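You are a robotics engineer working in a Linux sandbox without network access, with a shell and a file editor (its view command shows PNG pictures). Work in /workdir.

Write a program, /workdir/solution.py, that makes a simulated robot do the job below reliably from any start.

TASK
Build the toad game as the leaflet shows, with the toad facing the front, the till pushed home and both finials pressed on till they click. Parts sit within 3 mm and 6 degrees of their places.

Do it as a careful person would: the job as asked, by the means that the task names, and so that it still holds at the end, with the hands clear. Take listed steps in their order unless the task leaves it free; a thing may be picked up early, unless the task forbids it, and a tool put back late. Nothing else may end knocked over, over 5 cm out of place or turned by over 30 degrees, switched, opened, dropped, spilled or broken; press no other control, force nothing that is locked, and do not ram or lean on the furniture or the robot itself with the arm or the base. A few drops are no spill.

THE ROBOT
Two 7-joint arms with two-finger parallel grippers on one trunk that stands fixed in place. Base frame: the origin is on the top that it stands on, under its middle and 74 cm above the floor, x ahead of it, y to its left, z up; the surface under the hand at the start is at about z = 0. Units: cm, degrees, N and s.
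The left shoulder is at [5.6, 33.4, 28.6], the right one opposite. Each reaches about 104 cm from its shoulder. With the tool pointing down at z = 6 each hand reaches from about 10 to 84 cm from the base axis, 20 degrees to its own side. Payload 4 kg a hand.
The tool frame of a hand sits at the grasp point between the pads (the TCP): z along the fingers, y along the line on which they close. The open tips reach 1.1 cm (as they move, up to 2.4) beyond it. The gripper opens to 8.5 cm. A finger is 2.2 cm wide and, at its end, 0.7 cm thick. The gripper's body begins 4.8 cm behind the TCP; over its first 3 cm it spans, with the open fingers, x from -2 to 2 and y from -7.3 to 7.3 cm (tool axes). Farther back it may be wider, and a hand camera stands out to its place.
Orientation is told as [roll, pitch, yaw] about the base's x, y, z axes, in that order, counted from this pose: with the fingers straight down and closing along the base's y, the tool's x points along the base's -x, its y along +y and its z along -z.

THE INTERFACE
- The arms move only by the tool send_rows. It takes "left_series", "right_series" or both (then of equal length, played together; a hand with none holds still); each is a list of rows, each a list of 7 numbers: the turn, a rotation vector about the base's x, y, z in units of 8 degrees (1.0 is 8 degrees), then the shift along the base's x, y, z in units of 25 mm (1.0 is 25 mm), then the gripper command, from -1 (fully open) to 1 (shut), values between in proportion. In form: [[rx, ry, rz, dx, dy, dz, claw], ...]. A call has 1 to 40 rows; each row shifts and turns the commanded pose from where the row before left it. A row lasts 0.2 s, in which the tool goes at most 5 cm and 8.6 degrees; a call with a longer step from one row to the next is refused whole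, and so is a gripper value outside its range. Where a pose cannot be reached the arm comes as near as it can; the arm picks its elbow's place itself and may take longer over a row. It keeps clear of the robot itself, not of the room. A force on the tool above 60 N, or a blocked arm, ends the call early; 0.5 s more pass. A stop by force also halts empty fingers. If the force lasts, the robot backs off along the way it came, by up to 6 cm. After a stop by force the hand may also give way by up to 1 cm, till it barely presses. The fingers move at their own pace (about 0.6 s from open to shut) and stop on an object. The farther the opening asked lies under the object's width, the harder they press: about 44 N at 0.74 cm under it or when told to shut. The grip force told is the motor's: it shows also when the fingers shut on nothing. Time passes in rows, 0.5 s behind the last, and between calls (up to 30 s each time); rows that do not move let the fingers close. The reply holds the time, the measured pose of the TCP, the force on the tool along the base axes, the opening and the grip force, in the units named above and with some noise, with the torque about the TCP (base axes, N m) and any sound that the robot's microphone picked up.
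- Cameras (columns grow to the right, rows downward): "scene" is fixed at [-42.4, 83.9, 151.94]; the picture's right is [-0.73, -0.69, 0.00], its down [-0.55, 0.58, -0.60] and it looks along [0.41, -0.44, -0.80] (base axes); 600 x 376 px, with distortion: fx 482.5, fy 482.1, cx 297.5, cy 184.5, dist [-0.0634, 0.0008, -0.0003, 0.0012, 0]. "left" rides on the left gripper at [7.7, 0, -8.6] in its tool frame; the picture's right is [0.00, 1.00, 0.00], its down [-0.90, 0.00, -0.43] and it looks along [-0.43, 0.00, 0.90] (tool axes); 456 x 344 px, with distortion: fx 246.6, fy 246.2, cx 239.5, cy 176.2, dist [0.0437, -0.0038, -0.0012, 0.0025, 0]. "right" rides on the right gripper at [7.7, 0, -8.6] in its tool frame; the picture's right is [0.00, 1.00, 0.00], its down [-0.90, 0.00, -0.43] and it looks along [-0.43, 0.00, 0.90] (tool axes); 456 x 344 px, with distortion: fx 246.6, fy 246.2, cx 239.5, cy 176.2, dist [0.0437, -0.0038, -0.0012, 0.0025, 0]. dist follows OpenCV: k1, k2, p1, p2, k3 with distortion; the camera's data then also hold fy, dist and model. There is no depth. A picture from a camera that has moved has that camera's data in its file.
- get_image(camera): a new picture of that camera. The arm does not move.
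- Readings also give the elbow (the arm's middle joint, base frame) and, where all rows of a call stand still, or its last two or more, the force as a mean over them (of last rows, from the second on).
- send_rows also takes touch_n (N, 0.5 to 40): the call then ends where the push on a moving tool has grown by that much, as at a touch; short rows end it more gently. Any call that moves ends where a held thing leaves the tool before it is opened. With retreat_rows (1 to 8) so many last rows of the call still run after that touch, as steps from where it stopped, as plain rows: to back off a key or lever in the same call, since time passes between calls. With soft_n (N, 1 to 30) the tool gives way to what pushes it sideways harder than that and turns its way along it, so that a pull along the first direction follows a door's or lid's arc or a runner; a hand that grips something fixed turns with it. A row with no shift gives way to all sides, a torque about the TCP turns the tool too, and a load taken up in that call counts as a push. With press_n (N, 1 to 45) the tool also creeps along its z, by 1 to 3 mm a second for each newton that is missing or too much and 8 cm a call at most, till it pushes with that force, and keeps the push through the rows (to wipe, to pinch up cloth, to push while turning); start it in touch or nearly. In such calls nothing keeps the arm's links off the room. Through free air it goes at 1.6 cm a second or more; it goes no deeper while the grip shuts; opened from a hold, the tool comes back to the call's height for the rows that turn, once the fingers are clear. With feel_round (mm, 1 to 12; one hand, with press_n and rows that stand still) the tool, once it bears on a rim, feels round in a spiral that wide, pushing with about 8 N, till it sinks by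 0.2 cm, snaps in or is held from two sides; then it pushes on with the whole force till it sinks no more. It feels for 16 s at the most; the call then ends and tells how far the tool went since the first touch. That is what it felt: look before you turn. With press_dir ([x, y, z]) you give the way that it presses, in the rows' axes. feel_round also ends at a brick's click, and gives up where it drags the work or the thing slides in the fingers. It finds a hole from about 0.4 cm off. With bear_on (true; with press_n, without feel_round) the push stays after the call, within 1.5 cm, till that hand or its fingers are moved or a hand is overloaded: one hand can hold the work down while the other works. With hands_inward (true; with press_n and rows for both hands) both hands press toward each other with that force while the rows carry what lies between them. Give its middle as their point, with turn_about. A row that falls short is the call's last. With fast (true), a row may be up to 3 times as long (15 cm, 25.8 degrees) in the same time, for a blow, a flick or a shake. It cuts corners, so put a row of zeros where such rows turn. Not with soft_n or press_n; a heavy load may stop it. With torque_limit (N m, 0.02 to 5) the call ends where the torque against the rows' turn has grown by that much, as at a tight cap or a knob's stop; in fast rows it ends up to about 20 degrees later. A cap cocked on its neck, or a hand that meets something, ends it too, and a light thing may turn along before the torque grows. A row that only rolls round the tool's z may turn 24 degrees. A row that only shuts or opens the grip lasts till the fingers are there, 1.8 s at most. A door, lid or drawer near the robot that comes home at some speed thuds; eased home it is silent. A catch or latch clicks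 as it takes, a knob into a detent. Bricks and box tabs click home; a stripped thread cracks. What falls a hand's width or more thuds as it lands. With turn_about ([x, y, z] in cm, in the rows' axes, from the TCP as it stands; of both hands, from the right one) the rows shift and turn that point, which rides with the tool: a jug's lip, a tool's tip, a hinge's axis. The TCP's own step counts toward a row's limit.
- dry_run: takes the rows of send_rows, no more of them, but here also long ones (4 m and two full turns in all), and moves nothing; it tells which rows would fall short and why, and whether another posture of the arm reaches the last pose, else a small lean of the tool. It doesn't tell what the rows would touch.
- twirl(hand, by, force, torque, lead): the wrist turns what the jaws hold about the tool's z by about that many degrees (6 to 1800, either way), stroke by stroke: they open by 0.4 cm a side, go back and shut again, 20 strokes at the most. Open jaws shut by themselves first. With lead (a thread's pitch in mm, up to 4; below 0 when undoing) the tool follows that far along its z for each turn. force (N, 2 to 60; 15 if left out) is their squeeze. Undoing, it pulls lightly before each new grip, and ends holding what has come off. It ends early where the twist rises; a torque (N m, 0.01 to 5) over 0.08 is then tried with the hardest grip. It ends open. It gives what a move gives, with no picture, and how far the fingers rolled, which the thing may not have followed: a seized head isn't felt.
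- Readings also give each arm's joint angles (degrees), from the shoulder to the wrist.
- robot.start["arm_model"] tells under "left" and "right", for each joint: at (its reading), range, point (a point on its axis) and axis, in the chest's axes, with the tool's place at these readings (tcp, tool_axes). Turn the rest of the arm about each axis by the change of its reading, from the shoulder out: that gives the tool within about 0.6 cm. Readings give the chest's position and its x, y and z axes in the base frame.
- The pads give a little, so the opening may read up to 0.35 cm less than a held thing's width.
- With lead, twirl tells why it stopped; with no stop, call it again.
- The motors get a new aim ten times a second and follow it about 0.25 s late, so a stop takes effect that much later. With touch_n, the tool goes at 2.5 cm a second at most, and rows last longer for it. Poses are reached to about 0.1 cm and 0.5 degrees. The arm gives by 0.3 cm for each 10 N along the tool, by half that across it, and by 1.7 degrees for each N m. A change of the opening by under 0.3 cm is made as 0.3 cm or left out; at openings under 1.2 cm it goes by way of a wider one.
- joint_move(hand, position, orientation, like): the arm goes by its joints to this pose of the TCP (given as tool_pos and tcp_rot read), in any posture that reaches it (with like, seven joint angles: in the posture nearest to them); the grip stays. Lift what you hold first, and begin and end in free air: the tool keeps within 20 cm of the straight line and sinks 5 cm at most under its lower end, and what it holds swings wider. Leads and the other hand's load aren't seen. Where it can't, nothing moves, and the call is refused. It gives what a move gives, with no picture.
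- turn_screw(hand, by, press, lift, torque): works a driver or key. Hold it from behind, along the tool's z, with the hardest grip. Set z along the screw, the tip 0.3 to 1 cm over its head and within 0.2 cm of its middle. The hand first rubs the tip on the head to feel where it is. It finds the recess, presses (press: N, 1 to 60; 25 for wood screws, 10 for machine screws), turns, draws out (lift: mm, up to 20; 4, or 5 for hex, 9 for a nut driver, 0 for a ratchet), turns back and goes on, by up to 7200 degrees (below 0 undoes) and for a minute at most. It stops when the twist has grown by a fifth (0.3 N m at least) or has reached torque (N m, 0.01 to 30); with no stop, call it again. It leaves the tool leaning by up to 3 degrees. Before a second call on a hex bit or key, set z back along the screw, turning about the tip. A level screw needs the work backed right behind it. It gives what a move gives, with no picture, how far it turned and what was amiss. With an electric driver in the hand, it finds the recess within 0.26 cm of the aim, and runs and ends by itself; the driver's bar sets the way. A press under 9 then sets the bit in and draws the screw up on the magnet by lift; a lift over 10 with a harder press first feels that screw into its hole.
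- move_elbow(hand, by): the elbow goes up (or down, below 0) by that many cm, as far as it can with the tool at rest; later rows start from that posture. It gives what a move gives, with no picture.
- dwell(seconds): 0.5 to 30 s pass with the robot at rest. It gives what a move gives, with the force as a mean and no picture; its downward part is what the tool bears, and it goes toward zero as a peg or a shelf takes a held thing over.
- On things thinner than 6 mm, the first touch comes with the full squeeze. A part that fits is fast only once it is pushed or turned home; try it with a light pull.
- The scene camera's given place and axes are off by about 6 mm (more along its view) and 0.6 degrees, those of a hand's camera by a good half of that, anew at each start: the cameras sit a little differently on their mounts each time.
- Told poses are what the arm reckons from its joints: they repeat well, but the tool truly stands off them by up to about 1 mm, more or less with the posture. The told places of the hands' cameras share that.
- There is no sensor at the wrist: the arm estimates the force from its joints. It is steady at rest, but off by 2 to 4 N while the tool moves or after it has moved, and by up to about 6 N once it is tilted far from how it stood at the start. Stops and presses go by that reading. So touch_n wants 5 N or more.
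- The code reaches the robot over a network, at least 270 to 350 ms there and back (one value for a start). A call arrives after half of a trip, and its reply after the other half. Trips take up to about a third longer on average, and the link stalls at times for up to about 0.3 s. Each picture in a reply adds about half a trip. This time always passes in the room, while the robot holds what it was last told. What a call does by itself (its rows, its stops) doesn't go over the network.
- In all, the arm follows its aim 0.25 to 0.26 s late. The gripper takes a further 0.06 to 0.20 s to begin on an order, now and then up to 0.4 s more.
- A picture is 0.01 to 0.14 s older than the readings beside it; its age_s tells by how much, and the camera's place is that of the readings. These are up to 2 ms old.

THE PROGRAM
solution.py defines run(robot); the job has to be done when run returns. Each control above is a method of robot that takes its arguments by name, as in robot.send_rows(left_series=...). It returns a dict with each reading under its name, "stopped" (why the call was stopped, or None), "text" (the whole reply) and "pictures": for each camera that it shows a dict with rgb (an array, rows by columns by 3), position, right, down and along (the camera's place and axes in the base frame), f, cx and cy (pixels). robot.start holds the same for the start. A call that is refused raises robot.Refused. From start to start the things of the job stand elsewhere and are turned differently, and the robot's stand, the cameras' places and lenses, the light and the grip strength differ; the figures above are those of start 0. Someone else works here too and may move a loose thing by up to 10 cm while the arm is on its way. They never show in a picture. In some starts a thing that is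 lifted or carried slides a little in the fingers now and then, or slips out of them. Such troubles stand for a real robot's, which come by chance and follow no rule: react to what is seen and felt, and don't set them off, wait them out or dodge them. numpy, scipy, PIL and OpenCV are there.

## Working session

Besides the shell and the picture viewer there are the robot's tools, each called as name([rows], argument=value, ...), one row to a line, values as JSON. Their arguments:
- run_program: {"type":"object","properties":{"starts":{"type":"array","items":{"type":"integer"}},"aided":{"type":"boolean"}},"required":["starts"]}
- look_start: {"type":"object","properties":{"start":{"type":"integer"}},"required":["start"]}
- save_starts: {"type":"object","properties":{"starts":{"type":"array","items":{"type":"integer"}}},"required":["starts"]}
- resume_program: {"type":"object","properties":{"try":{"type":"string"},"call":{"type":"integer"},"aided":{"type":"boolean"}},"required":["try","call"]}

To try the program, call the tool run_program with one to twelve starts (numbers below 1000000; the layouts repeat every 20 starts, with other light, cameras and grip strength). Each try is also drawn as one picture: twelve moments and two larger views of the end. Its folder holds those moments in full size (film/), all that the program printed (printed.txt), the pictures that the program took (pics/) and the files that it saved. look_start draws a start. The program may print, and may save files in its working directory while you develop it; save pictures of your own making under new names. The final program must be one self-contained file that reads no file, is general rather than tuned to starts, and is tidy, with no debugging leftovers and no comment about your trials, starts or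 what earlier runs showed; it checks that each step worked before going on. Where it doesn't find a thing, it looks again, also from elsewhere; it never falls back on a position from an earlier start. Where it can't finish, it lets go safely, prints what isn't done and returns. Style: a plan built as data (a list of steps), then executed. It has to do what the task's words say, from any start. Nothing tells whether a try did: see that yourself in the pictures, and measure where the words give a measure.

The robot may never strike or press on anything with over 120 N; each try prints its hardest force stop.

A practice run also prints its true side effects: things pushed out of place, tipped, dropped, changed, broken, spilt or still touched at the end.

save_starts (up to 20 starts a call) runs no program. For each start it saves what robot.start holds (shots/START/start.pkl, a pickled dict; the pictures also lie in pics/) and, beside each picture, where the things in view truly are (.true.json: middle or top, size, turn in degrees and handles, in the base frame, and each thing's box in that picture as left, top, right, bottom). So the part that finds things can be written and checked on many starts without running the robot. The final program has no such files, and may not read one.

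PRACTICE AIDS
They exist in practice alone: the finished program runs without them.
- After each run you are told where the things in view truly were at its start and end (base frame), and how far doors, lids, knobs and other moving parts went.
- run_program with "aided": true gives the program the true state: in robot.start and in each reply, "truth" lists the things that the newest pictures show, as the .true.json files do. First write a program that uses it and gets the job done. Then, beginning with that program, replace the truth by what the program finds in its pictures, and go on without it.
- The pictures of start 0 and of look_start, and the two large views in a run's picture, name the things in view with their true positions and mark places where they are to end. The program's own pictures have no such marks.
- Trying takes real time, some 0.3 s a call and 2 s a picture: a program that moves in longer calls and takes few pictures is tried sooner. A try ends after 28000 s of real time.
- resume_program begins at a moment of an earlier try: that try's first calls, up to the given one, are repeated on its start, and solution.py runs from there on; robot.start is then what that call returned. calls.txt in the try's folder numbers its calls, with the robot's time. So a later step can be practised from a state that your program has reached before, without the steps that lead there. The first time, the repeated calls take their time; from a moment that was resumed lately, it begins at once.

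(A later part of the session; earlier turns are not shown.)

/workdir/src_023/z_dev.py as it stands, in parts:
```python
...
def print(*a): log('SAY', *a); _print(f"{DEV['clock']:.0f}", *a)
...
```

```bash
cd /workdir; ls runs/024_start157/pics | tail -60 | grep png | tr '\n' ' '; echo; sed -n 100,250p runs/024_start157/calls.txt | tr '\n' ';'; wc -l src/*
```

```text
223_right.png 225_right.png 228_right.png 230_right.png 232_right.png 234_right.png 237_right.png 239_right.png 241_right.png 243_right.png 246_right.png 248_right.png 250_right.png 252_right.png 255_right.png 257_right.png 259_right.png 261_right.png 263_right.png 265_right.png 268_right.png 270_right.png 272_right.png 274_right.png 277_right.png 279_right.png 281_right.png 283_right.png 285_right.png 288_right.png 
100 246.4 s send_rows;101 247.8 s send_rows;102 249.6 s send_rows;103 251.2 s send_rows;104 255.9 s send_rows;105 257.0 s send_rows;106 257.4 s get_image;107 259.2 s send_rows;108 260.7 s send_rows;109 262.1 s send_rows;110 263.1 s send_rows;111 263.5 s get_image;112 264.9 s send_rows;113 266.1 s send_rows;114 267.4 s send_rows;115 268.7 s send_rows;116 270.3 s send_rows;117 271.6 s send_rows;118 276.4 s send_rows;119 277.4 s send_rows;120 278.9 s send_rows;121 280.3 s send_rows;122 281.9 s send_rows;123 283.2 s send_rows;124 284.9 s send_rows;125 286.6 s send_rows;126 288.2 s send_rows;127 289.9 s send_rows;128 290.3 s get_image;129 294.5 s send_rows;130 295.8 s send_rows;131 296.1 s get_image;132 298.1 s send_rows;133 299.7 s send_rows;134 301.0 s send_rows;135 302.9 s send_rows;136 304.4 s send_rows;137 306.1 s send_rows;138 307.7 s send_rows;139 311.8 s send_rows;140 314.2 s send_rows;141 314.6 s get_image;142 318.3 s send_rows;143 318.6 s get_image;144 326.2 s send_rows;145 326.6 s get_image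;146 331.9 s send_rows;147 332.3 s get_image;148 335.2 s send_rows;149 335.5 s get_image;150 341.6 s send_rows;151 341.9 s get_image;152 353.8 s send_rows;153 354.2 s get_image;154 359.4 s send_rows;155 359.7 s get_image;156 362.6 s send_rows;157 362.9 s get_image;158 369.0 s send_rows;159 369.4 s get_image;160 380.3 s send_rows;161 380.6 s get_image;162 385.9 s send_rows;163 386.3 s get_image;164 389.2 s send_rows;165 389.6 s get_image;166 395.8 s send_rows;167 396.2 s get_image;168 407.4 s send_rows;169 407.8 s get_image;170 413.0 s send_rows;171 413.4 s get_image;172 416.4 s send_rows;173 416.9 s get_image;174 422.9 s send_rows;175 423.4 s get_image;176 441.3 s send_rows;177 441.6 s get_image;178 447.0 s send_rows;179 447.3 s get_image;180 450.1 s send_rows;181 450.5 s get_image;182 456.5 s send_rows;183 456.8 s get_image;184 473.5 s send_rows;185 473.8 s get_image;186 479.2 s send_rows;187 479.7 s get_image;188 482.5 s send_rows;189 482.8 s get_image;190 488.9 s send_rows;191 489.3 s get_image;192 507.0 s send_rows;193 507.3 s get_image;194 512.5 s send_rows;195 512.9 s get_image;196 515.8 s send_rows;197 516.2 s get_image;198 522.3 s send_rows;199 522.6 s get_image;200 538.3 s send_rows;201 538.7 s get_image;202 543.9 s send_rows;203 544.3 s get_image;204 547.2 s send_rows;205 547.6 s get_image;206 553.6 s send_rows;207 554.0 s get_image;208 571.0 s send_rows;209 571.3 s get_image;210 576.6 s send_rows;211 576.9 s get_image;212 579.7 s send_rows;213 580.1 s get_image;214 586.1 s send_rows;215 586.5 s get_image;216 603.6 s send_rows;217 603.9 s get_image;218 609.2 s send_rows;219 609.5 s get_image;220 612.4 s send_rows;221 612.7 s get_image;222 618.8 s send_rows;223 619.1 s get_image;224 628.8 s send_rows;225 629.2 s get_image;226 634.5 s send_rows;227 634.9 s get_image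;228 637.7 s send_rows;229 638.0 s get_image;230 644.2 s send_rows;231 644.6 s get_image;232 663.1 s send_rows;233 663.5 s get_image;234 668.8 s send_rows;235 669.1 s get_image;236 672.1 s send_rows;237 672.4 s get_image;238 678.4 s send_rows;239 678.8 s get_image;240 696.2 s send_rows;241 696.5 s get_image;242 701.7 s send_rows;243 702.1 s get_image;244 704.9 s send_rows;245 705.2 s get_image;246 711.3 s send_rows;247 711.6 s get_image;248 728.3 s send_rows;    94 src/a_base.py
   153 src/b_shape.py
   185 src/c2_parts.py
    65 src/c_models.py
   392 src/d_view.py
   274 src/e_scene.py
    72 src/k_kin.py
   165 src/l_arm.py
   254 src/m_plan.py
   182 src/n_job.py
   478 src/o_build.py
   146 src/z_dev.py
  2460 total
```

View /workdir/runs/024_start157/film.png

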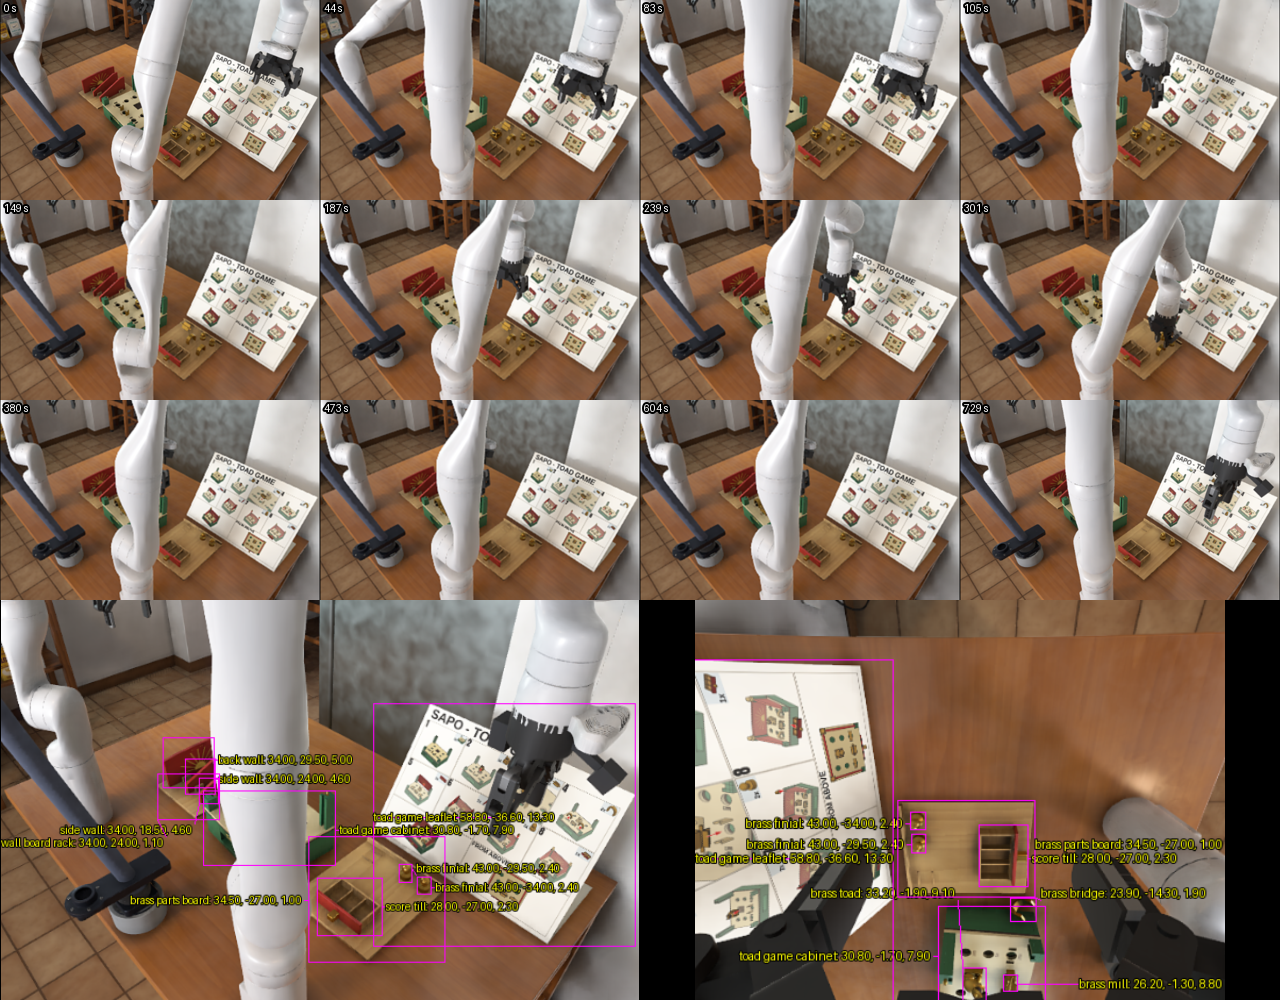

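```bash
cd /workdir; python - <<'E'
import glob
from PIL import Image, ImageDraw
fs=sorted(glob.glob('runs/024_start157/pics/*.png'))
print([f.split('/')[-1] for f in fs][35:62])
sel=[f for f in fs if 150<=int(f.split('/')[-1][:3])<=182][:12]
W=Image.new('RGB',(456*4,344*3))
for i,f in enumerate(sel):
    im=Image.open(f).convert('RGB'); ImageDraw.Draw(im).text((5,5),f.split('/')[-1],fill=(255,0,0)); W.paste(im,(456*(i%4),344*(i//4)))
W.save('tmp/v.png')
E
```

```text
['185_right.png', '187_right.png', '189_right.png', '192_right.png', '194_right.png', '196_right.png', '198_right.png', '201_right.png', '203_right.png', '205_right.png', '207_right.png', '210_right.png', '212_right.png', '214_right.png', '216_right.png', '219_right.png', '221_right.png', '223_right.png', '225_right.png', '228_right.png', '230_right.png', '232_right.png', '234_right.png', '237_right.png', '239_right.png', '241_right.png', '243_right.png']
```

View /workdir/tmp/v.png

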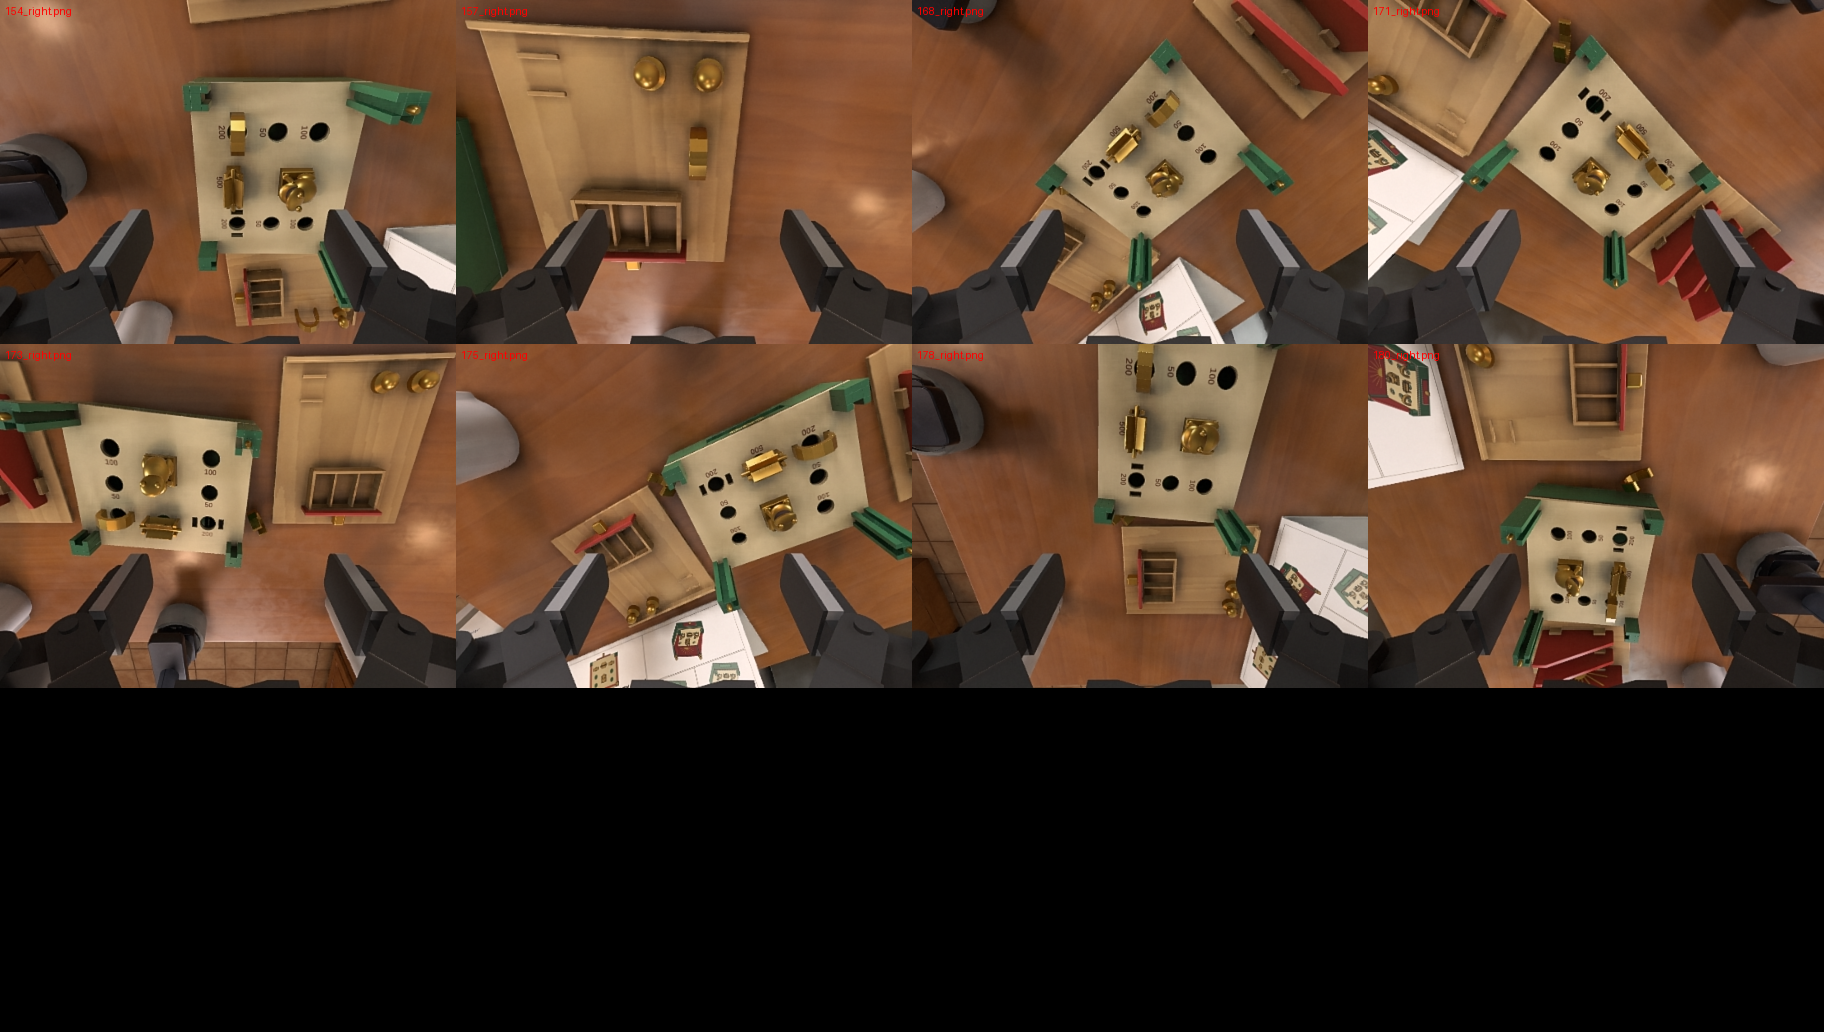

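```bash
cd /workdir; cat src/m_plan.py
```

```text
# ---------------------------------------------------------------------------
# Choosing grips and ways
# ---------------------------------------------------------------------------

# A way to take or leave a part: its pose and the fingers' opening there. It is
# left on the "table", in its "seat" or in the other "hand", which takes a twin of it by a grip.
Hold = namedtuple("Hold", "cost pose opening place twin grip", defaults=["table", None, None])
Carry = namedtuple("Carry", "cost arm part grip source")
Drag = namedtuple("Drag", "cost arm way landing")
LIFTS = (0.4, 1.5, 3, 6, 10)
OVER_GAME = 24      # a height at which the hand is over the game
CLEAR_HEIGHT = 34   # and one at which it is over everything with any part
FARTHEST = 32       # how far a hand goes over to the other's side if it must
STEEPEST = 56       # the most that the hand leans near the table
AJAR = 0.8          # how far from home the till is let go
GAP = 0.35          # between a part and the cabinet when they are lined up
SPREAD = 3.0        # the fingers' opening when they drag a wall
MOST_STRAIN = 12


def cheapest(options):
    return min(filter(None, options), key=lambda option: option.cost, default=None)


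def hands(tools, gap):
    return [Body(shape, tool) for tool in tools for shape in gripper_shapes(round(gap, 1))]


def room(tools, gap, obstacles, enough=0.6):
    """How far the hand stays from the table and the obstacles at these poses; its body needs more."""
    least = enough
    for shape, margin in zip(gripper_shapes(round(gap, 1)), (0, 0.35)):
        bodies = [Body(shape, tool) for tool in tools]
        least = min(least, clearance(bodies, obstacles, enough + margin) - margin,
                    min(lowest(*body) for body in bodies) - margin)
    return least


def way_out(tool):
    """The steepest direction in which the open fingers leave a part without pushing it."""
    return unit(Z - tool[2, 1] * tool[:3, 1])


def pinches(shape, pose):
    """Rough grips from above for a part that lies any way: wherever the pads would meet it at opposite points."""
    points, centres = apply(pose, shape.skin), (apply(pose, shape.middle), crown(shape, pose) - 0.4 * Z)
    axes = [turn(Z, yaw)[:3, 1] for yaw in range(0, 360, 15)] + [*pose[:3, :3].T, *-pose[:3, :3].T]
    for centre, axis, lean, side, depth in itertools.product(centres, axes, (0, -25, 25), (0, -0.9, 0.9), (1, 0.2)):
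        level = turn(Z, heading(axis) - 90)
        tips = shift(centre) @ align(level[:3, 1], axis) @ level @ turn(Y, lean) @ DOWN @ shift(side, 0, depth)
        local = apply(inv(tips), points)
        local = local[(np.abs(local[:, 0]) < 1) & (local[:, 2] < 0)]
        if len(local) and (width := np.ptp(local[:, 1])) < OPEN - 0.5:
            near, far = (local[way * local[:, 1] > np.max(way * local[:, 1]) - 0.06, ::2] for way in (-1, 1))
            if length(near[:, None] - far).min() < 0.15 * width and max(near[:, 1].min(), far[:, 1].min()) < -0.3:
                tool = tips @ shift(0, local[:, 1].max() - width / 2, -fingertip(width))
                yield Grip(inv(pose) @ tool, width, 3 + width + abs(side) - depth, True)


class Planner:
    """Finds how a part gets to its seat: straight, or set down or handed over on the way.

    It remembers what it has worked out, so it serves for one state of the scene only.
    """

    def __init__(self, scene, arms, part, step, cabinet):
        self.arms, self.part, self.step, self.cabinet, self.misses = arms, part, step, cabinet, scene.misses
        self.around = scene.bodies(part, scene.furnishing["cabinet"], *scene.fitted.values()) + [Body(STAND, SAME)]
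        self.obstacles = self.around + [Body(shape, cabinet @ place) for shape, place in scene.game()]
        self.known = {}

    def remembered(self, work, *arguments):
        key = work.__name__, *(item.round(2).tobytes() if isinstance(item, np.ndarray) else item for item in arguments)
            self.known[key] = work(*arguments)

    def hold(self, arm, pose, grip):
        """How the hand takes or leaves the part at this pose, from above; None if it can't."""
        tool = pose @ grip.tool
        lean = slope(-tool[:3, 2])
        if lean > STEEPEST or room([tool], grip.width, self.obstacles) < 0.06:
            return None
        way = [shift(lift * way_out(tool)) @ tool for lift in LIFTS]
        for play in 0.8, 0.5, 0.3, 0.15:
            opening = min(grip.width + 2 * play, OPEN)
            free = room(way, opening, self.obstacles + [Body(self.part.shape, pose)])
            if free > min(0.5 * play, 0.25) and room([tool], opening, self.obstacles) > 0.04:
                cost = max(arm.strain(tool), arm.strain(raised(tool, OVER_GAME))) + (lean / 40) ** 2 + 0.3 / free
                cost += sum(1 + (other is arm) for other, miss in self.misses if within(tool, miss, 1, 20))
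                return Hold(cost + 2 * abs(tool[2, 1]), pose, opening) if cost < MOST_STRAIN else None
        return None

    def seating(self, arm, grip):
        """The best way to bring the part, so held, into its seat."""
        def option(seat):
            if self.part.shape is not TILL:
                hold = self.hold(arm, self.cabinet @ seat, grip)
                return hold and hold._replace(place="seat")
            way = [self.cabinet @ shift(np.add(self.step.gates[0], (0, y, 0))) @ seat for y in (-GAP, 1, 3, 6 - AJAR)]
            first, last = self.hold(arm, way[0], grip), self.hold(arm, way[-1], grip)
            free = clearance([Body(TILL, pose) for pose in way], self.around, 1)
            if first and last and free > 0.2:
                return Hold(max(first.cost, last.cost) + 0.3 / free, self.cabinet @ seat, last.opening, "seat")
            return None

        return None if grip.rough else cheapest(option(self.step.seat @ twin) for twin in self.part.kind.twins)

    def can_seat(self):
        return any(self.onward(arm, grip, 1) for arm in self.arms for grip in self.part.kind.grips)

    def spots(self, arm):
        """Free places on an arm's side of the table, the roomy and near ones first."""
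        places = np.array(list(itertools.product(range(15, 56, 4), arm.outward * np.arange(-12, 61, 4), [0.0])))
        free = np.min([shape.distance(apply(inv(pose), places + 0.4 * Z)) for shape, pose in self.obstacles], 0)
        feet = np.vstack([apply(pose, shape.corners)[:, :2] for shape, pose in self.obstacles])
        sides = ConvexHull(feet).equations      # the table reaches at least as far as the things on it
        free = np.minimum(free, 4 - np.max(places[:, :2] @ sides[:, :2].T + sides[:, 2], axis=1))
        free -= min(self.part.shape.radius, 6)
        merit = np.minimum(free, 6) - 0.12 * length(places - self.part.middle) - 0.2 * np.abs(places[:, 0] - 39)
        chosen = []
        for index in np.argsort(-merit):
            if free[index] > 0 and all(length(places[index] - place) > 9 for place in chosen):
                chosen.append(places[index])
        return chosen[:4]

    def layings(self, arm, grip, rotation):
        """Ways to set the part down so turned, each with the pose in which it then comes to rest."""
        kind, rest = self.part.kind, resting(self.part.shape, rotation)
        back = -(rest @ grip.tool)[:3, 2]
        rock = np.clip(slope(back) - 42, 0, kind.steady if slope(rest[:3, 2]) < 1 else 0)
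        rocked = shift(0, 0, 0.1) @ resting(kind.shape, turn(unit(np.cross(back, Z)), rock) @ rotation)
        for spot in self.remembered(self.spots, arm) if slope(back) - rock < STEEPEST else []:
            places = [shift(spot) @ turn(Z, angle) for angle in range(0, 360, 45)]
            options = [(self.hold(arm, place @ rocked, grip), place @ rest) for place in places
                       if clearance([Body(kind.shape, place @ rest)], self.obstacles, 1.1) > 1]
            yield from sorted((option for option in options if option[0]), key=lambda option: option[0].cost)

    def staging(self, arm, grip, carries):
        """Where to set down the part, so held, to get it to its seat in so many more carries."""
        best = None
        for rotation, _ in self.part.kind.rests:
            for hold, landing in itertools.islice(self.layings(arm, grip, rotation), 10):
                if carry := self.remembered(self.carry, landing, carries):
                    best = cheapest([best, hold._replace(cost=hold.cost + carry.cost / 2)])
                    if carry.cost < 3 * carries:
                        break
            if best:
                break
        return best

    def riddance(self, arm, grip):
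        """Where to set down the part at all: as it can lie, or else as it hangs from the hand."""
        for rotation, _ in self.part.kind.rests:
            for hold, _ in self.layings(arm, grip, rotation):
                return hold
        hanging, opening = resting(self.part.shape, DOWN @ inv(grip.tool)), min(grip.width + 1.6, OPEN)
        poses = [shift(spot) @ turn(Z, yaw) @ hanging for spot in self.spots(arm) for yaw in range(0, 360, 45)]
        costs = [arm.strain(pose @ grip.tool) - 10 * clearance(hands([pose @ grip.tool], opening), self.obstacles, 1)
                 for pose in poses]
        return cheapest(Hold(cost, pose, opening) for cost, pose in zip(costs, poses))

    def handover(self, giver, grip):
        """Where to hold out the part so that the other hand takes it by a grip that serves for the seat."""
        taker, opening, options = giver.other, 4.0, []
        giving = hands([grip.tool @ shift(0, 0, -back) for back in (0, 4, 8)], min(grip.width + 1.6, OPEN))
        for wanted, twin in itertools.product(self.part.kind.grips, self.part.kind.twins):
            tool = twin @ wanted.tool
            taking = hands([tool @ shift(0, 0, -back) for back in (0, 4, 8)], opening)
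            if not options and self.onward(taker, wanted, 1) and clearance(taking, giving, 2.1) > 2:
                spread = align(tool[:3, 2] - grip.tool[:3, 2], giver.outward * Y)
                for y, roll in itertools.product((-20, 0, 20), range(0, 360, 45)):
                    pose = shift(38, y, 26) @ turn(Y, roll) @ spread @ shift(-self.part.shape.middle)
                    bodies = [Body(shape, pose @ place) for shape, place in [*giving, *taking, (self.part.shape, SAME)]]
                    if min(lowest(*body) for body in bodies) > 5 and clearance(bodies, self.obstacles, 3.1) > 3:
                        cost = giver.strain(pose @ grip.tool) + taker.strain(pose @ tool) + pose[2, :3] @ tool[:3, 2]
                        options.append(Hold(cost + 4, pose, opening, "hand", twin, wanted))
        return cheapest(option for option in options if option.cost < MOST_STRAIN)

    def onward(self, arm, grip, carries):
        """Where the part, so held, is to go next to be in its seat after so many carries."""
        key = arm, grip.tool.round(2).tobytes(), grip.rough, carries
            self.known[key] = self.seating(arm, grip) if carries == 1 else self.staging(arm, grip, carries - 1)
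            if carries == 2 and self.part.shape.radius > 8 and not self.known[key]:
                self.known[key] = self.handover(arm, grip)

    def carry(self, pose, carries):
        """The first of so many carries that take the part from this pose to its seat, or None."""
        takings, best = [], None
        for arm, grip in itertools.product(self.arms, self.part.kind.grips):
            if arm.outward * pose[1, 3] > -15 and (carries > 1 or self.onward(arm, grip, 1)):
                hold = cheapest(self.hold(arm, pose @ twin, grip) for twin in self.part.kind.twins)
                takings += [Carry(hold.cost + grip.effort + arm.parked, arm, self.part, grip, hold)] if hold else []
        for taking in sorted(takings, key=lambda taking: taking.cost):
            if (not best or carries == 1) and (target := self.onward(taking.arm, taking.grip, carries)):
                best = cheapest([best, taking._replace(cost=taking.cost + target.cost)])
        return best

    def salvage(self):
        """Any way to pick the part up, if only to set it down in the open."""
        kind, pose = self.part.kind, self.part.pose
        takings = [(pose @ twin, grip) for twin in kind.twins for grip in kind.grips]
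        takings += [(pose, grip) for grip in pinches(*self.part)]
        holds = [(arm, grip, self.hold(arm, twin, grip)) for twin, grip in takings for arm in self.arms
                 if arm.outward * pose[1, 3] > -FARTHEST]
        return cheapest(Carry(hold.cost + grip.effort, arm, self.part, grip, hold) for arm, grip, hold in holds if hold)

    def slides(self):
        """Ways along which the part can be slid, as lists of motions, the shortest first."""
        (shape, pose), middle = self.part, self.part.middle
        lifted = shift(0, 0, 0.3) @ pose
        overlap = min(clearance([Body(shape, lifted)], self.obstacles, 1), 0) - 0.1
        queue, motions = [(0, [(0, 0, 0)])], {}
        while queue and len(motions) < 12000:
            distance, places = heapq.heappop(queue)
            x, y, angle = place = places[-1]
            if place not in motions:
                motions[place] = shift(x, y, 0) @ about(middle, turn(Z, 6 * angle))
                if clearance([Body(shape, motions[place] @ lifted)], self.obstacles, 0.1) > overlap:
                    yield [motions[place] for place in places]
                    for step in itertools.product((-1, 0, 1), repeat=3):
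                        heapq.heappush(queue, (distance + length(step), places + [tuple(np.add(place, step))]))

    def dragging(self):
        """How two fingertips, pressed on a fallen wall, slide it to the nearest place where it can be gripped."""
        def strain(arm, *tools):
            return max(arm.strain(tool) if arm.outward * tool[1, 3] > 2 - FARTHEST else np.inf for tool in tools)

        def open_to_hand(tool):
            return (clearance(hands([tool], OPEN), self.obstacles, 1.1) > 1
                    and min(strain(arm, tool) for arm in self.arms) < MOST_STRAIN / 2)

        (shape, pose), middle, kind = self.part, self.part.middle, self.part.kind
        up = pose[:3, 1] * np.sign(pose[2, 1])
        if shape not in WALLS or slope(up) > 35:
            return None
        flat = shift(*middle[:2], 0) @ resting(shape, align(up, Z) @ pose)
        takers = [flat @ twin @ grip.tool for twin in kind.twins for grip in kind.grips]
        takers = [tool for tool in takers if slope(-tool[:3, 2]) < 10]
        pressers = [shift(middle + along * pose[:3, 0] + (0.4 + fingertip(SPREAD)) * Z)
                    @ turn(Z, heading(pose[:3, 0]) + roll) @ DOWN for along in (0, -3, 3) for roll in range(0, 360, 90)]
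        pressers = [(arm, tool) for tool in pressers for arm in self.arms if strain(arm, tool) < MOST_STRAIN
                    and room([shift(lift * Z) @ tool for lift in LIFTS], SPREAD, self.obstacles) > 0.2]
        for way in self.slides() if pressers else []:
            if (clearance([Body(shape, way[-1] @ flat)], self.obstacles, 0.1) > 0
                    and any(open_to_hand(way[-1] @ tool) for tool in takers)):
                drags = [Drag(strain(arm, tool, way[-1] @ tool) + length(tool[:2, 3] - middle[:2]) / 2,
                              arm, [motion @ tool for motion in way], way[-1] @ flat) for arm, tool in pressers]
                if drag := cheapest(drag for drag in drags
                                    if drag.cost < MOST_STRAIN and room(drag.way, SPREAD, self.obstacles) > 0.2):
                    return drag
        return None
```

```bash
cd /workdir; cat src/n_job.py
```

```text
# ---------------------------------------------------------------------------
# The job
# ---------------------------------------------------------------------------

AIRSPACE = Shape(1.5, green=[box((-11, 11), (-9, 9), (0, 16.5))])


def overhead(point, height, yaw):
    return shift(np.clip(point[0], 22, 52), point[1], height) @ turn(Z, yaw) @ DOWN


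class Askew(Setback):
    """A part lies so in the fingers that it has to be set down and taken anew."""


class Workshop:
    """The two arms and what they know of the table: moving about and looking."""

    def __init__(self, robot):
        self.robot, self.scene, self.surveyed = robot, Scene(), False
        self.arms = self.right, self.left = Arm(robot, "right"), Arm(robot, "left")
        self.right.other, self.left.other = self.left, self.right

    def crossing_height(self, arm, path):
        """The least height at which the hand and its part pass well over everything along a path."""
        if len(self.scene.furnishing) < len(FURNISHING):
            return CLEAR_HEIGHT - 8
        obstacles = self.scene.bodies(arm.part) + [Body(AIRSPACE, self.scene.cabinet)]
        load = hands([SAME], max(arm.gap, arm.opening))
        load += [Body(arm.part.shape, inv(arm.grip.tool))] if arm.part else []
        for height in range(8, CLEAR_HEIGHT, 2):
            tools = [raised(tool, height) for tool in path[::2] + path[-1:]]
            movers = [Body(shape, tool @ place) for tool in tools for shape, place in load]
            if min(lowest(*body) for body in movers) > 3 and clearance(movers, obstacles, 2.1) > 2:
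                return height
        return CLEAR_HEIGHT

    def transit(self, arm, goal):
        """Takes a hand straight up, across and straight down to a pose."""
        path, posture = arm.swing(goal)
        height = self.crossing_height(arm, path)
        path = [raised(pose, height) for pose in path]
        easy = not arm.twisted()
        if easy:
            rise = between(arm.sent, path[0], 3.5) + path[:1] if path[0][2, 3] > arm.sent[2, 3] + 0.3 else []
            easy = arm.play(rise + path[1:]) and not arm.cramped(posture)
            if arm.stopped:
                raise Setback(f"the {arm.side} arm met something")
        if not easy:
            self.unwind(arm, goal, posture)
            arm.go(raised(goal, height))
        if not arm.at(goal):
            arm.go(goal)

    def unwind(self, arm, goal, posture):
        """Takes an arm by its joints to an easy posture over a goal; failing that, by way of one nearer its side."""
        if arm.tool[2, 3] < CLEAR_HEIGHT - 2:
            arm.glide(raised(arm.sent, CLEAR_HEIGHT))
        over = raised(goal, CLEAR_HEIGHT)
        for share, rise in (0, 0), (0.3, 0), (0.6, 3), (1, 6):
            pose = shift(share * ((40, 20 * arm.outward, over[2, 3]) - over[:3, 3]) + rise * Z) @ over
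            if postures := arm.chain.postures(pose):
                with suppress(self.robot.Refused):
                    arm.rearrange(pose, min(postures, key=lambda angles: abs(angles[6] - posture[6])))
                    break
        if not arm.at(over):
            arm.glide(over)

    def park(self, arm):
        """Takes an arm out to its side, with its elbow too."""
        if not arm.parked:
            poses = [overhead((33, 50 * arm.outward), 36, yaw) for yaw in range(0, 360, 45)]
            self.transit(arm, min(poses, key=lambda pose: arm.strain(pose) + apart(arm.tool, pose)[1] / 90))
            if arm.outward * arm.elbow[1] < 30:
                easiest = min(poses, key=arm.strain)
                self.unwind(arm, easiest, arm.chain.postures(easiest)[0])
            arm.parked = True

    def give_turn(self, arm):
        """Clears the table's airspace for one arm."""
        self.park(arm.other)
        arm.parked = False

    def view(self, arm, point, height, yaw):
        arm.opening = arm.opening if arm.part else OPEN
        self.transit(arm, overhead(point, height, yaw))
        return arm.look()

    def views_round(self, arm, point, height, yaws, off=5):
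        return [self.view(arm, point - off * turn(Z, yaw)[:3, 0], height, yaw) for yaw in yaws]

    def looker(self, point):
        """The arm that is to look at a place: one whose camera isn't blocked by a part, and that is near."""
        arm = min(self.arms, key=lambda arm: (
            bool(arm.part), arm.outward * point[1] < -15, arm.parked, -arm.outward * point[1]))
        self.give_turn(arm)
        return arm

    def survey(self):
        """Finds the furnishing, calibrates each hand's camera on the cabinet and finds the parts."""
        overviews = {arm: self.view(arm, (34, y), 42, 0) for arm, y in ((self.right, -22), (self.left, 28))}
        views = list(overviews.values())
        if not self.scene.find_furnishing(FURNISHING["cabinet"], views):
            self.find_cabinet()
        for arm, tray in (self.left, "rack"), (self.right, "board"):
            self.give_turn(arm)
            self.calibrate(arm, overviews[arm])
            self.scene.find_trays(views)
            self.scene.find_furnishing(FURNISHING["leaflet"], views)
            if tray in self.scene.furnishing:
                self.explore(self.scene.furnishing[tray].middle, [overviews[arm]])
        self.search(thorough=False)
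        self.surveyed = True

    def calibrate(self, arm, overview):
        cabinet = self.scene.furnishing["cabinet"]
        for _ in range(3):
            views = [overview, *self.views_round(arm, cabinet.middle, 26, (-90, 180), off=-2)]
            arm.reconcile(views)
            if calibrate(arm.camera, views, cabinet):
                return
            self.find_cabinet()
            self.give_turn(arm)
            overview = self.view(arm, cabinet.middle, 38, 0)
        raise Setback("the cabinet can't be measured")

    def find_cabinet(self):
        """Looks for the cabinet from higher up, from more and more places."""
        known, views = self.scene.furnishing.get("cabinet"), []
        for point in [known.middle if known else (32, 5), (32, 5), (32, -12), (32, 24)]:
            arm = self.looker(point)
            views += [self.view(arm, point, 38, yaw) for yaw in (-90, 180)]
            if self.scene.find_furnishing(FURNISHING["cabinet"], views):
                self.scene.refine(self.scene.furnishing["cabinet"], views)
                return
        raise Setback("the cabinet can't be found")

    def explore(self, point, earlier=(), thorough=False):
        """Looks at a place from several sides, forgets the parts that are gone from there and adds those not known."""
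        arm, scene, views = self.looker(point), self.scene, []
        yaws = (180, 90, -90, 0) if arm is self.left else (180, -30, -90, 90)
        for yaw in yaws[:4 if thorough else 2]:
            with suppress(Setback):
                views += self.views_round(arm, point, 25 + scene.ground(point) / 2, [yaw], 6 * thorough)
        if not views:
            return
        held = [arm.part for arm in self.arms]
        scene.loose = [part for part in scene.loose if part in held or not (part.lost or scene.gone(part, views))]
        known = len(scene.loose)
        views += earlier
        for name in *TRAYS, "leaflet":
            scene.revise(FURNISHING[name], views)
        scene.find_parts(views, point, thorough)
        for part in scene.loose[known:]:
            scene.refine(part, views)

    def search(self, places=(), thorough=True):
        """Looks for the parts whose whereabouts aren't known: at some likely places first, then all over the table."""
        start = places[0] if places else np.zeros(3)
        grid = [np.array((x, y, 0.0)) for x in (24, 44) for y in range(-44, 45, 22)]
        for point in [*places, *sorted(grid, key=lambda point: length(point - start))]:
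            if self.scene.missing():
                self.explore(point, thorough=thorough)

    def track_cabinet(self, view, glimpse=False):
        """Follows small shifts of the cabinet. A mere glimpse of it is too little to tell that it is gone."""
        cabinet = self.scene.furnishing["cabinet"]
        pose, found = settle(cabinet, [view], (0.3, 0.3, 0, 0, 0, 1.5), self.scene.bodies(cabinet), (7, 3, 1.5))
        if found.support > 0.28:
            cabinet.pose = pose
        elif not glimpse:
            cabinet.lost = True
            raise Setback("the cabinet isn't where it was")

    def track_part(self, arm, view):
        """Measures how a wall or the till lies between the fingers, in which it may have slid or pivoted."""
        part, pads = arm.part, np.array((0, 0, fingertip(arm.grip.width) - 0.8))
        follow = follow_till if part.shape is TILL else follow_wall
        held, support = follow(part.shape, view, inv(arm.grip.tool), pads, [*view.hand, *self.scene.bodies(part)])
        if support < 0.3:
            raise Askew(f"the {part.kind.name} has shifted in the fingers")
        arm.grip, part.pose = arm.grip._replace(tool=inv(held)), view.tool @ held
```

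```bash
cd /workdir; sed -n 1,250p src/o_build.py
```

```text
MOST_TRIES = 14     # for one step
MOST_TIME = 3600    # seconds for the whole job


class Builder(Workshop):
    """Carries out the steps of a plan."""

    def __init__(self, robot, plan):
        super().__init__(robot)
        self.plan, self.doubted = plan, set()
        self.actions = {
            "set in": self.set_in, "slide down": self.slide_down, "slide in": self.slide_in,
            "check facing": self.check_facing, "press down": partial(self.press, forces=[12]),
            "click on": partial(self.press, forces=[25, 45]), "push home": self.push_home}

    def planner(self, part, step, cabinet=None):
        return Planner(self.scene, self.arms, part, step, self.scene.cabinet if cabinet is None else cabinet)

    @property
    def holder(self):
        return next((arm for arm in self.arms if arm.part), None)

    def undone(self):
        fitted = self.scene.fitted
        return [step for step in self.plan if step.name not in fitted or not fitted[step.name].fast]

    def build(self):
        """Works through the plan. It is done when a last look shows every part in its seat."""
        tries = Counter()
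        while max(tries.values(), default=0) < MOST_TRIES and max(arm.clock for arm in self.arms) < MOST_TIME:
            step = next(iter(self.undone()), None)
            name = step.name if step else "last look"
            try:
                if not self.surveyed:
                    self.survey()
                if any(thing.lost for thing in [*self.scene.loose, self.scene.furnishing["cabinet"]]):
                    self.regain()
                    continue
                if step:
                    self.advance(step)
                else:
                    self.review()
                    if not self.undone():
                        return
            except (Setback, self.robot.Refused) as setback:
                print(f"{name}: {setback}")
            tries[name] += 1
        raise Setback(f"no progress with the {name}")

    def advance(self, step):
        """Brings a step on by one carry, or makes its part fast once it is in."""
        if step.name in self.scene.fitted:
            self.actions[step.finish](step)
            self.scene.fitted[step.name].fast = True
        elif arm := self.holder or self.fetch(step):
            try:
                self.deliver(arm, step)
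            except Askew as setback:
                print(f"{step.name}: {setback}")
                self.set_aside(self.holder)

    def withdraw(self):
        """Lets go of what is still held and takes the hands clear."""
        for _ in range(3):
            with suppress(Setback, self.robot.Refused):
                if self.holder:
                    self.set_aside(self.holder)
        for arm in self.arms * 2:
            with suppress(Setback, self.robot.Refused):
                self.park(arm)

    # Checking the work

    def regain(self):
        """Finds again what has been moved or has fallen. A fall may have hit the game, or ended in a seat."""
        scene, cabinet = self.scene, self.scene.furnishing["cabinet"]
        if cabinet.lost:
            self.find_cabinet()
        if scene.fitted and any(part.lost and length(part.middle[:2] - cabinet.middle[:2]) < 14 + part.shape.radius
                                and part.middle[2] > DECK for part in scene.loose):
            self.review()
        places = [part.middle for part in scene.loose if part.lost]
        scene.loose = [part for part in scene.loose if not part.lost]
        self.search(places)
        for step, part in itertools.product(self.plan, list(scene.loose)):
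            seated = any(within(part.pose @ twin, cabinet.pose @ step.seat, 0.25, 6) for twin in part.kind.twins)
            if seated and part.kind is step.kind and step.name not in {*scene.fitted, *self.doubted}:
                scene.seat_part(step.name, part, step.seat, not step.finish)
                self.doubted.add(step.name)

    def front_views(self):
        cabinet = self.scene.furnishing["cabinet"]
        yaws = heading(cabinet.pose[:3, 1]) + np.array([-45, 45])
        return self.views_round(self.looker(cabinet.middle), cabinet.middle, 28, yaws)

    def check_facing(self, step):
        """A square foot also fits its socket turned. Then the part counts as loose, to be taken out again."""
        scene, views = self.scene, self.front_views()
        for view in views:
            self.track_cabinet(view)
        fitted = scene.fitted.pop(step.name)
        turned = [Thing(step.kind, fitted.pose @ turn(Z, angle)) for angle in range(0, 360, 90)]
        merits = [scene.refine(part, views) * max(scene.agreement(part, views).score, 1) for part in turned]
        if max(merits) > 1.1 * merits[0]:
            scene.loose.append(turned[np.argmax(merits)])
            raise Setback("it doesn't face the front")
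        scene.fitted[step.name] = fitted

    def review(self):
        """Looks the game over from both sides of its front."""
        scene, views = self.scene, self.front_views()
        self.inspect(views)
        offsets = scene.offsets(views)
        for step in filter(lambda step: step.name in offsets, self.plan):
            if step.insert == "slide in":
                scene.fitted[step.name].fast = offsets[step.name][1] > -0.2
            elif step.insert == "set in" and length(offsets[step.name]) > 0.5:
                scene.unseat(step.name)

    def inspect(self, views):
        """Strikes from the fitted parts those that the views don't show in their seats."""
        for view in views:
            self.track_cabinet(view)
        for name, part in list(self.scene.fitted.items()):
            if self.scene.gone(part, views):
                self.scene.unseat(name)

    # Taking and leaving parts

    def fetch(self, step):
        """Picks up a part for a step and gives the arm that holds it; or prepares for that and gives None."""
        parts = [part for part in self.scene.loose if part.kind is step.kind]
        on_game = [part for part in parts if self.scene.ground(part.middle) == DECK]
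        planners = [self.planner(part, step) for part in on_game or parts]
        if not planners:
            return self.search()
        if not planners[0].can_seat():
            return self.make_room(planners[0].part, step)
        ways = (cheapest(planner.carry(planner.part.pose, carries) for planner in planners) for carries in (1, 2, 3))
        carry = next(filter(None, ways), None) or cheapest(planner.salvage() for planner in planners)
        if not carry:
            return self.drag(planners[0])
        with self.scene.attempt(carry.arm, carry.source.pose @ carry.grip.tool):
            self.pick_up(carry)
        return carry.arm

    def pick_up(self, carry):
        arm, part, grip, opening = carry.arm, carry.part, carry.grip, carry.source.opening
        part.pose = carry.source.pose
        tool = part.pose @ grip.tool
        out, obstacles = way_out(tool), self.scene.bodies()
        back = next((back for back in (8, 10, 12, 15) if room([shift(back * out) @ tool], OPEN, obstacles) > 0.4), 18)
        self.give_turn(arm)
        arm.opening = OPEN
        self.transit(arm, shift(back * out) @ tool)
        self.confirm(part, arm.look())
        tool = part.pose @ grip.tool
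        tips = apply(tool, gripper_shapes(round(opening, 1))[0].corners)
        above = min(np.max(apply(part.pose, part.shape.corners) @ out) - np.min(tips @ out) + 0.6, 8)
        arm.set_fingers(opening)
        arm.close_in(shift(above * out) @ tool)
        arm.feel(tool, 0.5, TOUCH + 1)
        if arm.at(tool, 0.25):
            arm.set_fingers(SHUT)
        closed = arm.tool
        if arm.fits(grip):
            arm.glide(shift(2.5 * out) @ arm.sent, 0.7)
            if arm.gap > EMPTY and not arm.fits(grip):
                arm.feel(closed)
        if not arm.fits(grip):
            part.lost = True
            arm.set_fingers(opening)
            arm.move(8 * out)
            raise Setback(f"the fingers didn't get hold of the {part.kind.name}")
        arm.part, arm.grip = part, grip._replace(tool=grip.tool @ shift(apply(inv(tool), closed[:3, 3]) * (1, 0, 1)))
        arm.move(5 * Z, 1.5)

    def confirm(self, part, view):
        """Measures a part from close by, and makes sure that it and its neighbours haven't been moved."""
        before = part.middle
        for other in self.scene.loose:
            other.lost = length(other.middle - before) < 16 and self.scene.gone(other, [view])
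        support = self.scene.refine(part, [view])
        moved = length(part.middle - before) > 0.6
        part.lost |= support < (0.45 if moved else 0.2)
        if moved or any(other.lost for other in self.scene.loose):
            raise Setback("a part isn't where it was seen")
        if part.shape in WALLS and slope(part.pose[:3, 2]) < 10:    # one view from above tells its ends badly
            along = part.pose[:3, 0]
            part.pose = shift((before - part.middle) @ along * along) @ part.pose

    def deliver(self, arm, step):
        """Takes the part in a hand to its seat, or to where it can be taken anew."""
        part = arm.part
        if "red" in part.kind.colours and not arm.grip.rough:
            self.track_part(arm, arm.look())
        planner = self.planner(part, step)
        target = next(filter(None, (planner.onward(arm, arm.grip, carries) for carries in (1, 2, 3))), None)
        if not target:
            raise Askew(f"the {part.kind.name} can't be brought on as it is held")
        if target.place != "seat":
            return (self.set_down if target.place == "table" else self.hand_over)(arm, target)
        seat = inv(self.scene.cabinet) @ target.pose
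        self.give_turn(arm)
        with self.scene.attempt(arm, target.pose @ arm.grip.tool):
            self.actions[step.insert](arm, step, seat)
        self.scene.seat_part(step.name, part, seat, not step.finish)
        self.release(arm, target.opening)
        if step.insert == "slide in":
            arm.move(-2 * self.scene.cabinet[:3, 1], 0.8)
        arm.move(3 * Z, 0.8)
        arm.go(raised(arm.sent, OVER_GAME))
        arm.set_fingers(OPEN)
        self.inspect([arm.look()])

    def release(self, arm, opening):
        arm.part = None
        arm.set_fingers(opening)

    def set_aside(self, arm):
        target = self.planner(arm.part, None).riddance(arm, arm.grip)
        if not target:
            raise Setback("there is no place to set the part down")
        self.set_down(arm, target)

    def set_down(self, arm, target):
        part, tool = arm.part, target.pose @ arm.grip.tool
        self.give_turn(arm)
        self.transit(arm, shift(0, 0, 2 + part.shape.radius) @ tool)
        arm.feel(shift(0, 0, -0.8) @ tool, 0.5)
        part.lost = True
        self.release(arm, target.opening)
        arm.move(7 * way_out(tool), 1.5)
        self.explore(part.middle)
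        self.search([part.middle])

    def hand_over(self, giver, target):
        """Holds a part out, and lets go of it once the other hand has it."""
        def aside(arm, tool):
            return shift(0, 14 * arm.outward, 0) @ tool @ shift(0, 0, -8)

        part, taker = giver.part, giver.other
        self.give_turn(giver)
        self.transit(giver, target.pose @ giver.grip.tool)
        part.pose = part.pose @ target.twin
        taker.opening, taker.parked = OPEN, False
        self.transit(taker, aside(taker, part.pose @ target.grip.tool))
        taker.go(part.pose @ target.grip.tool @ shift(0, 0, -8), 2)
        seen, _ = settle(part, [taker.look()], (0.3, 0.3, 0.3, 3, 3, 3), hands([giver.tool], giver.gap))
        tool = seen @ target.grip.tool
```

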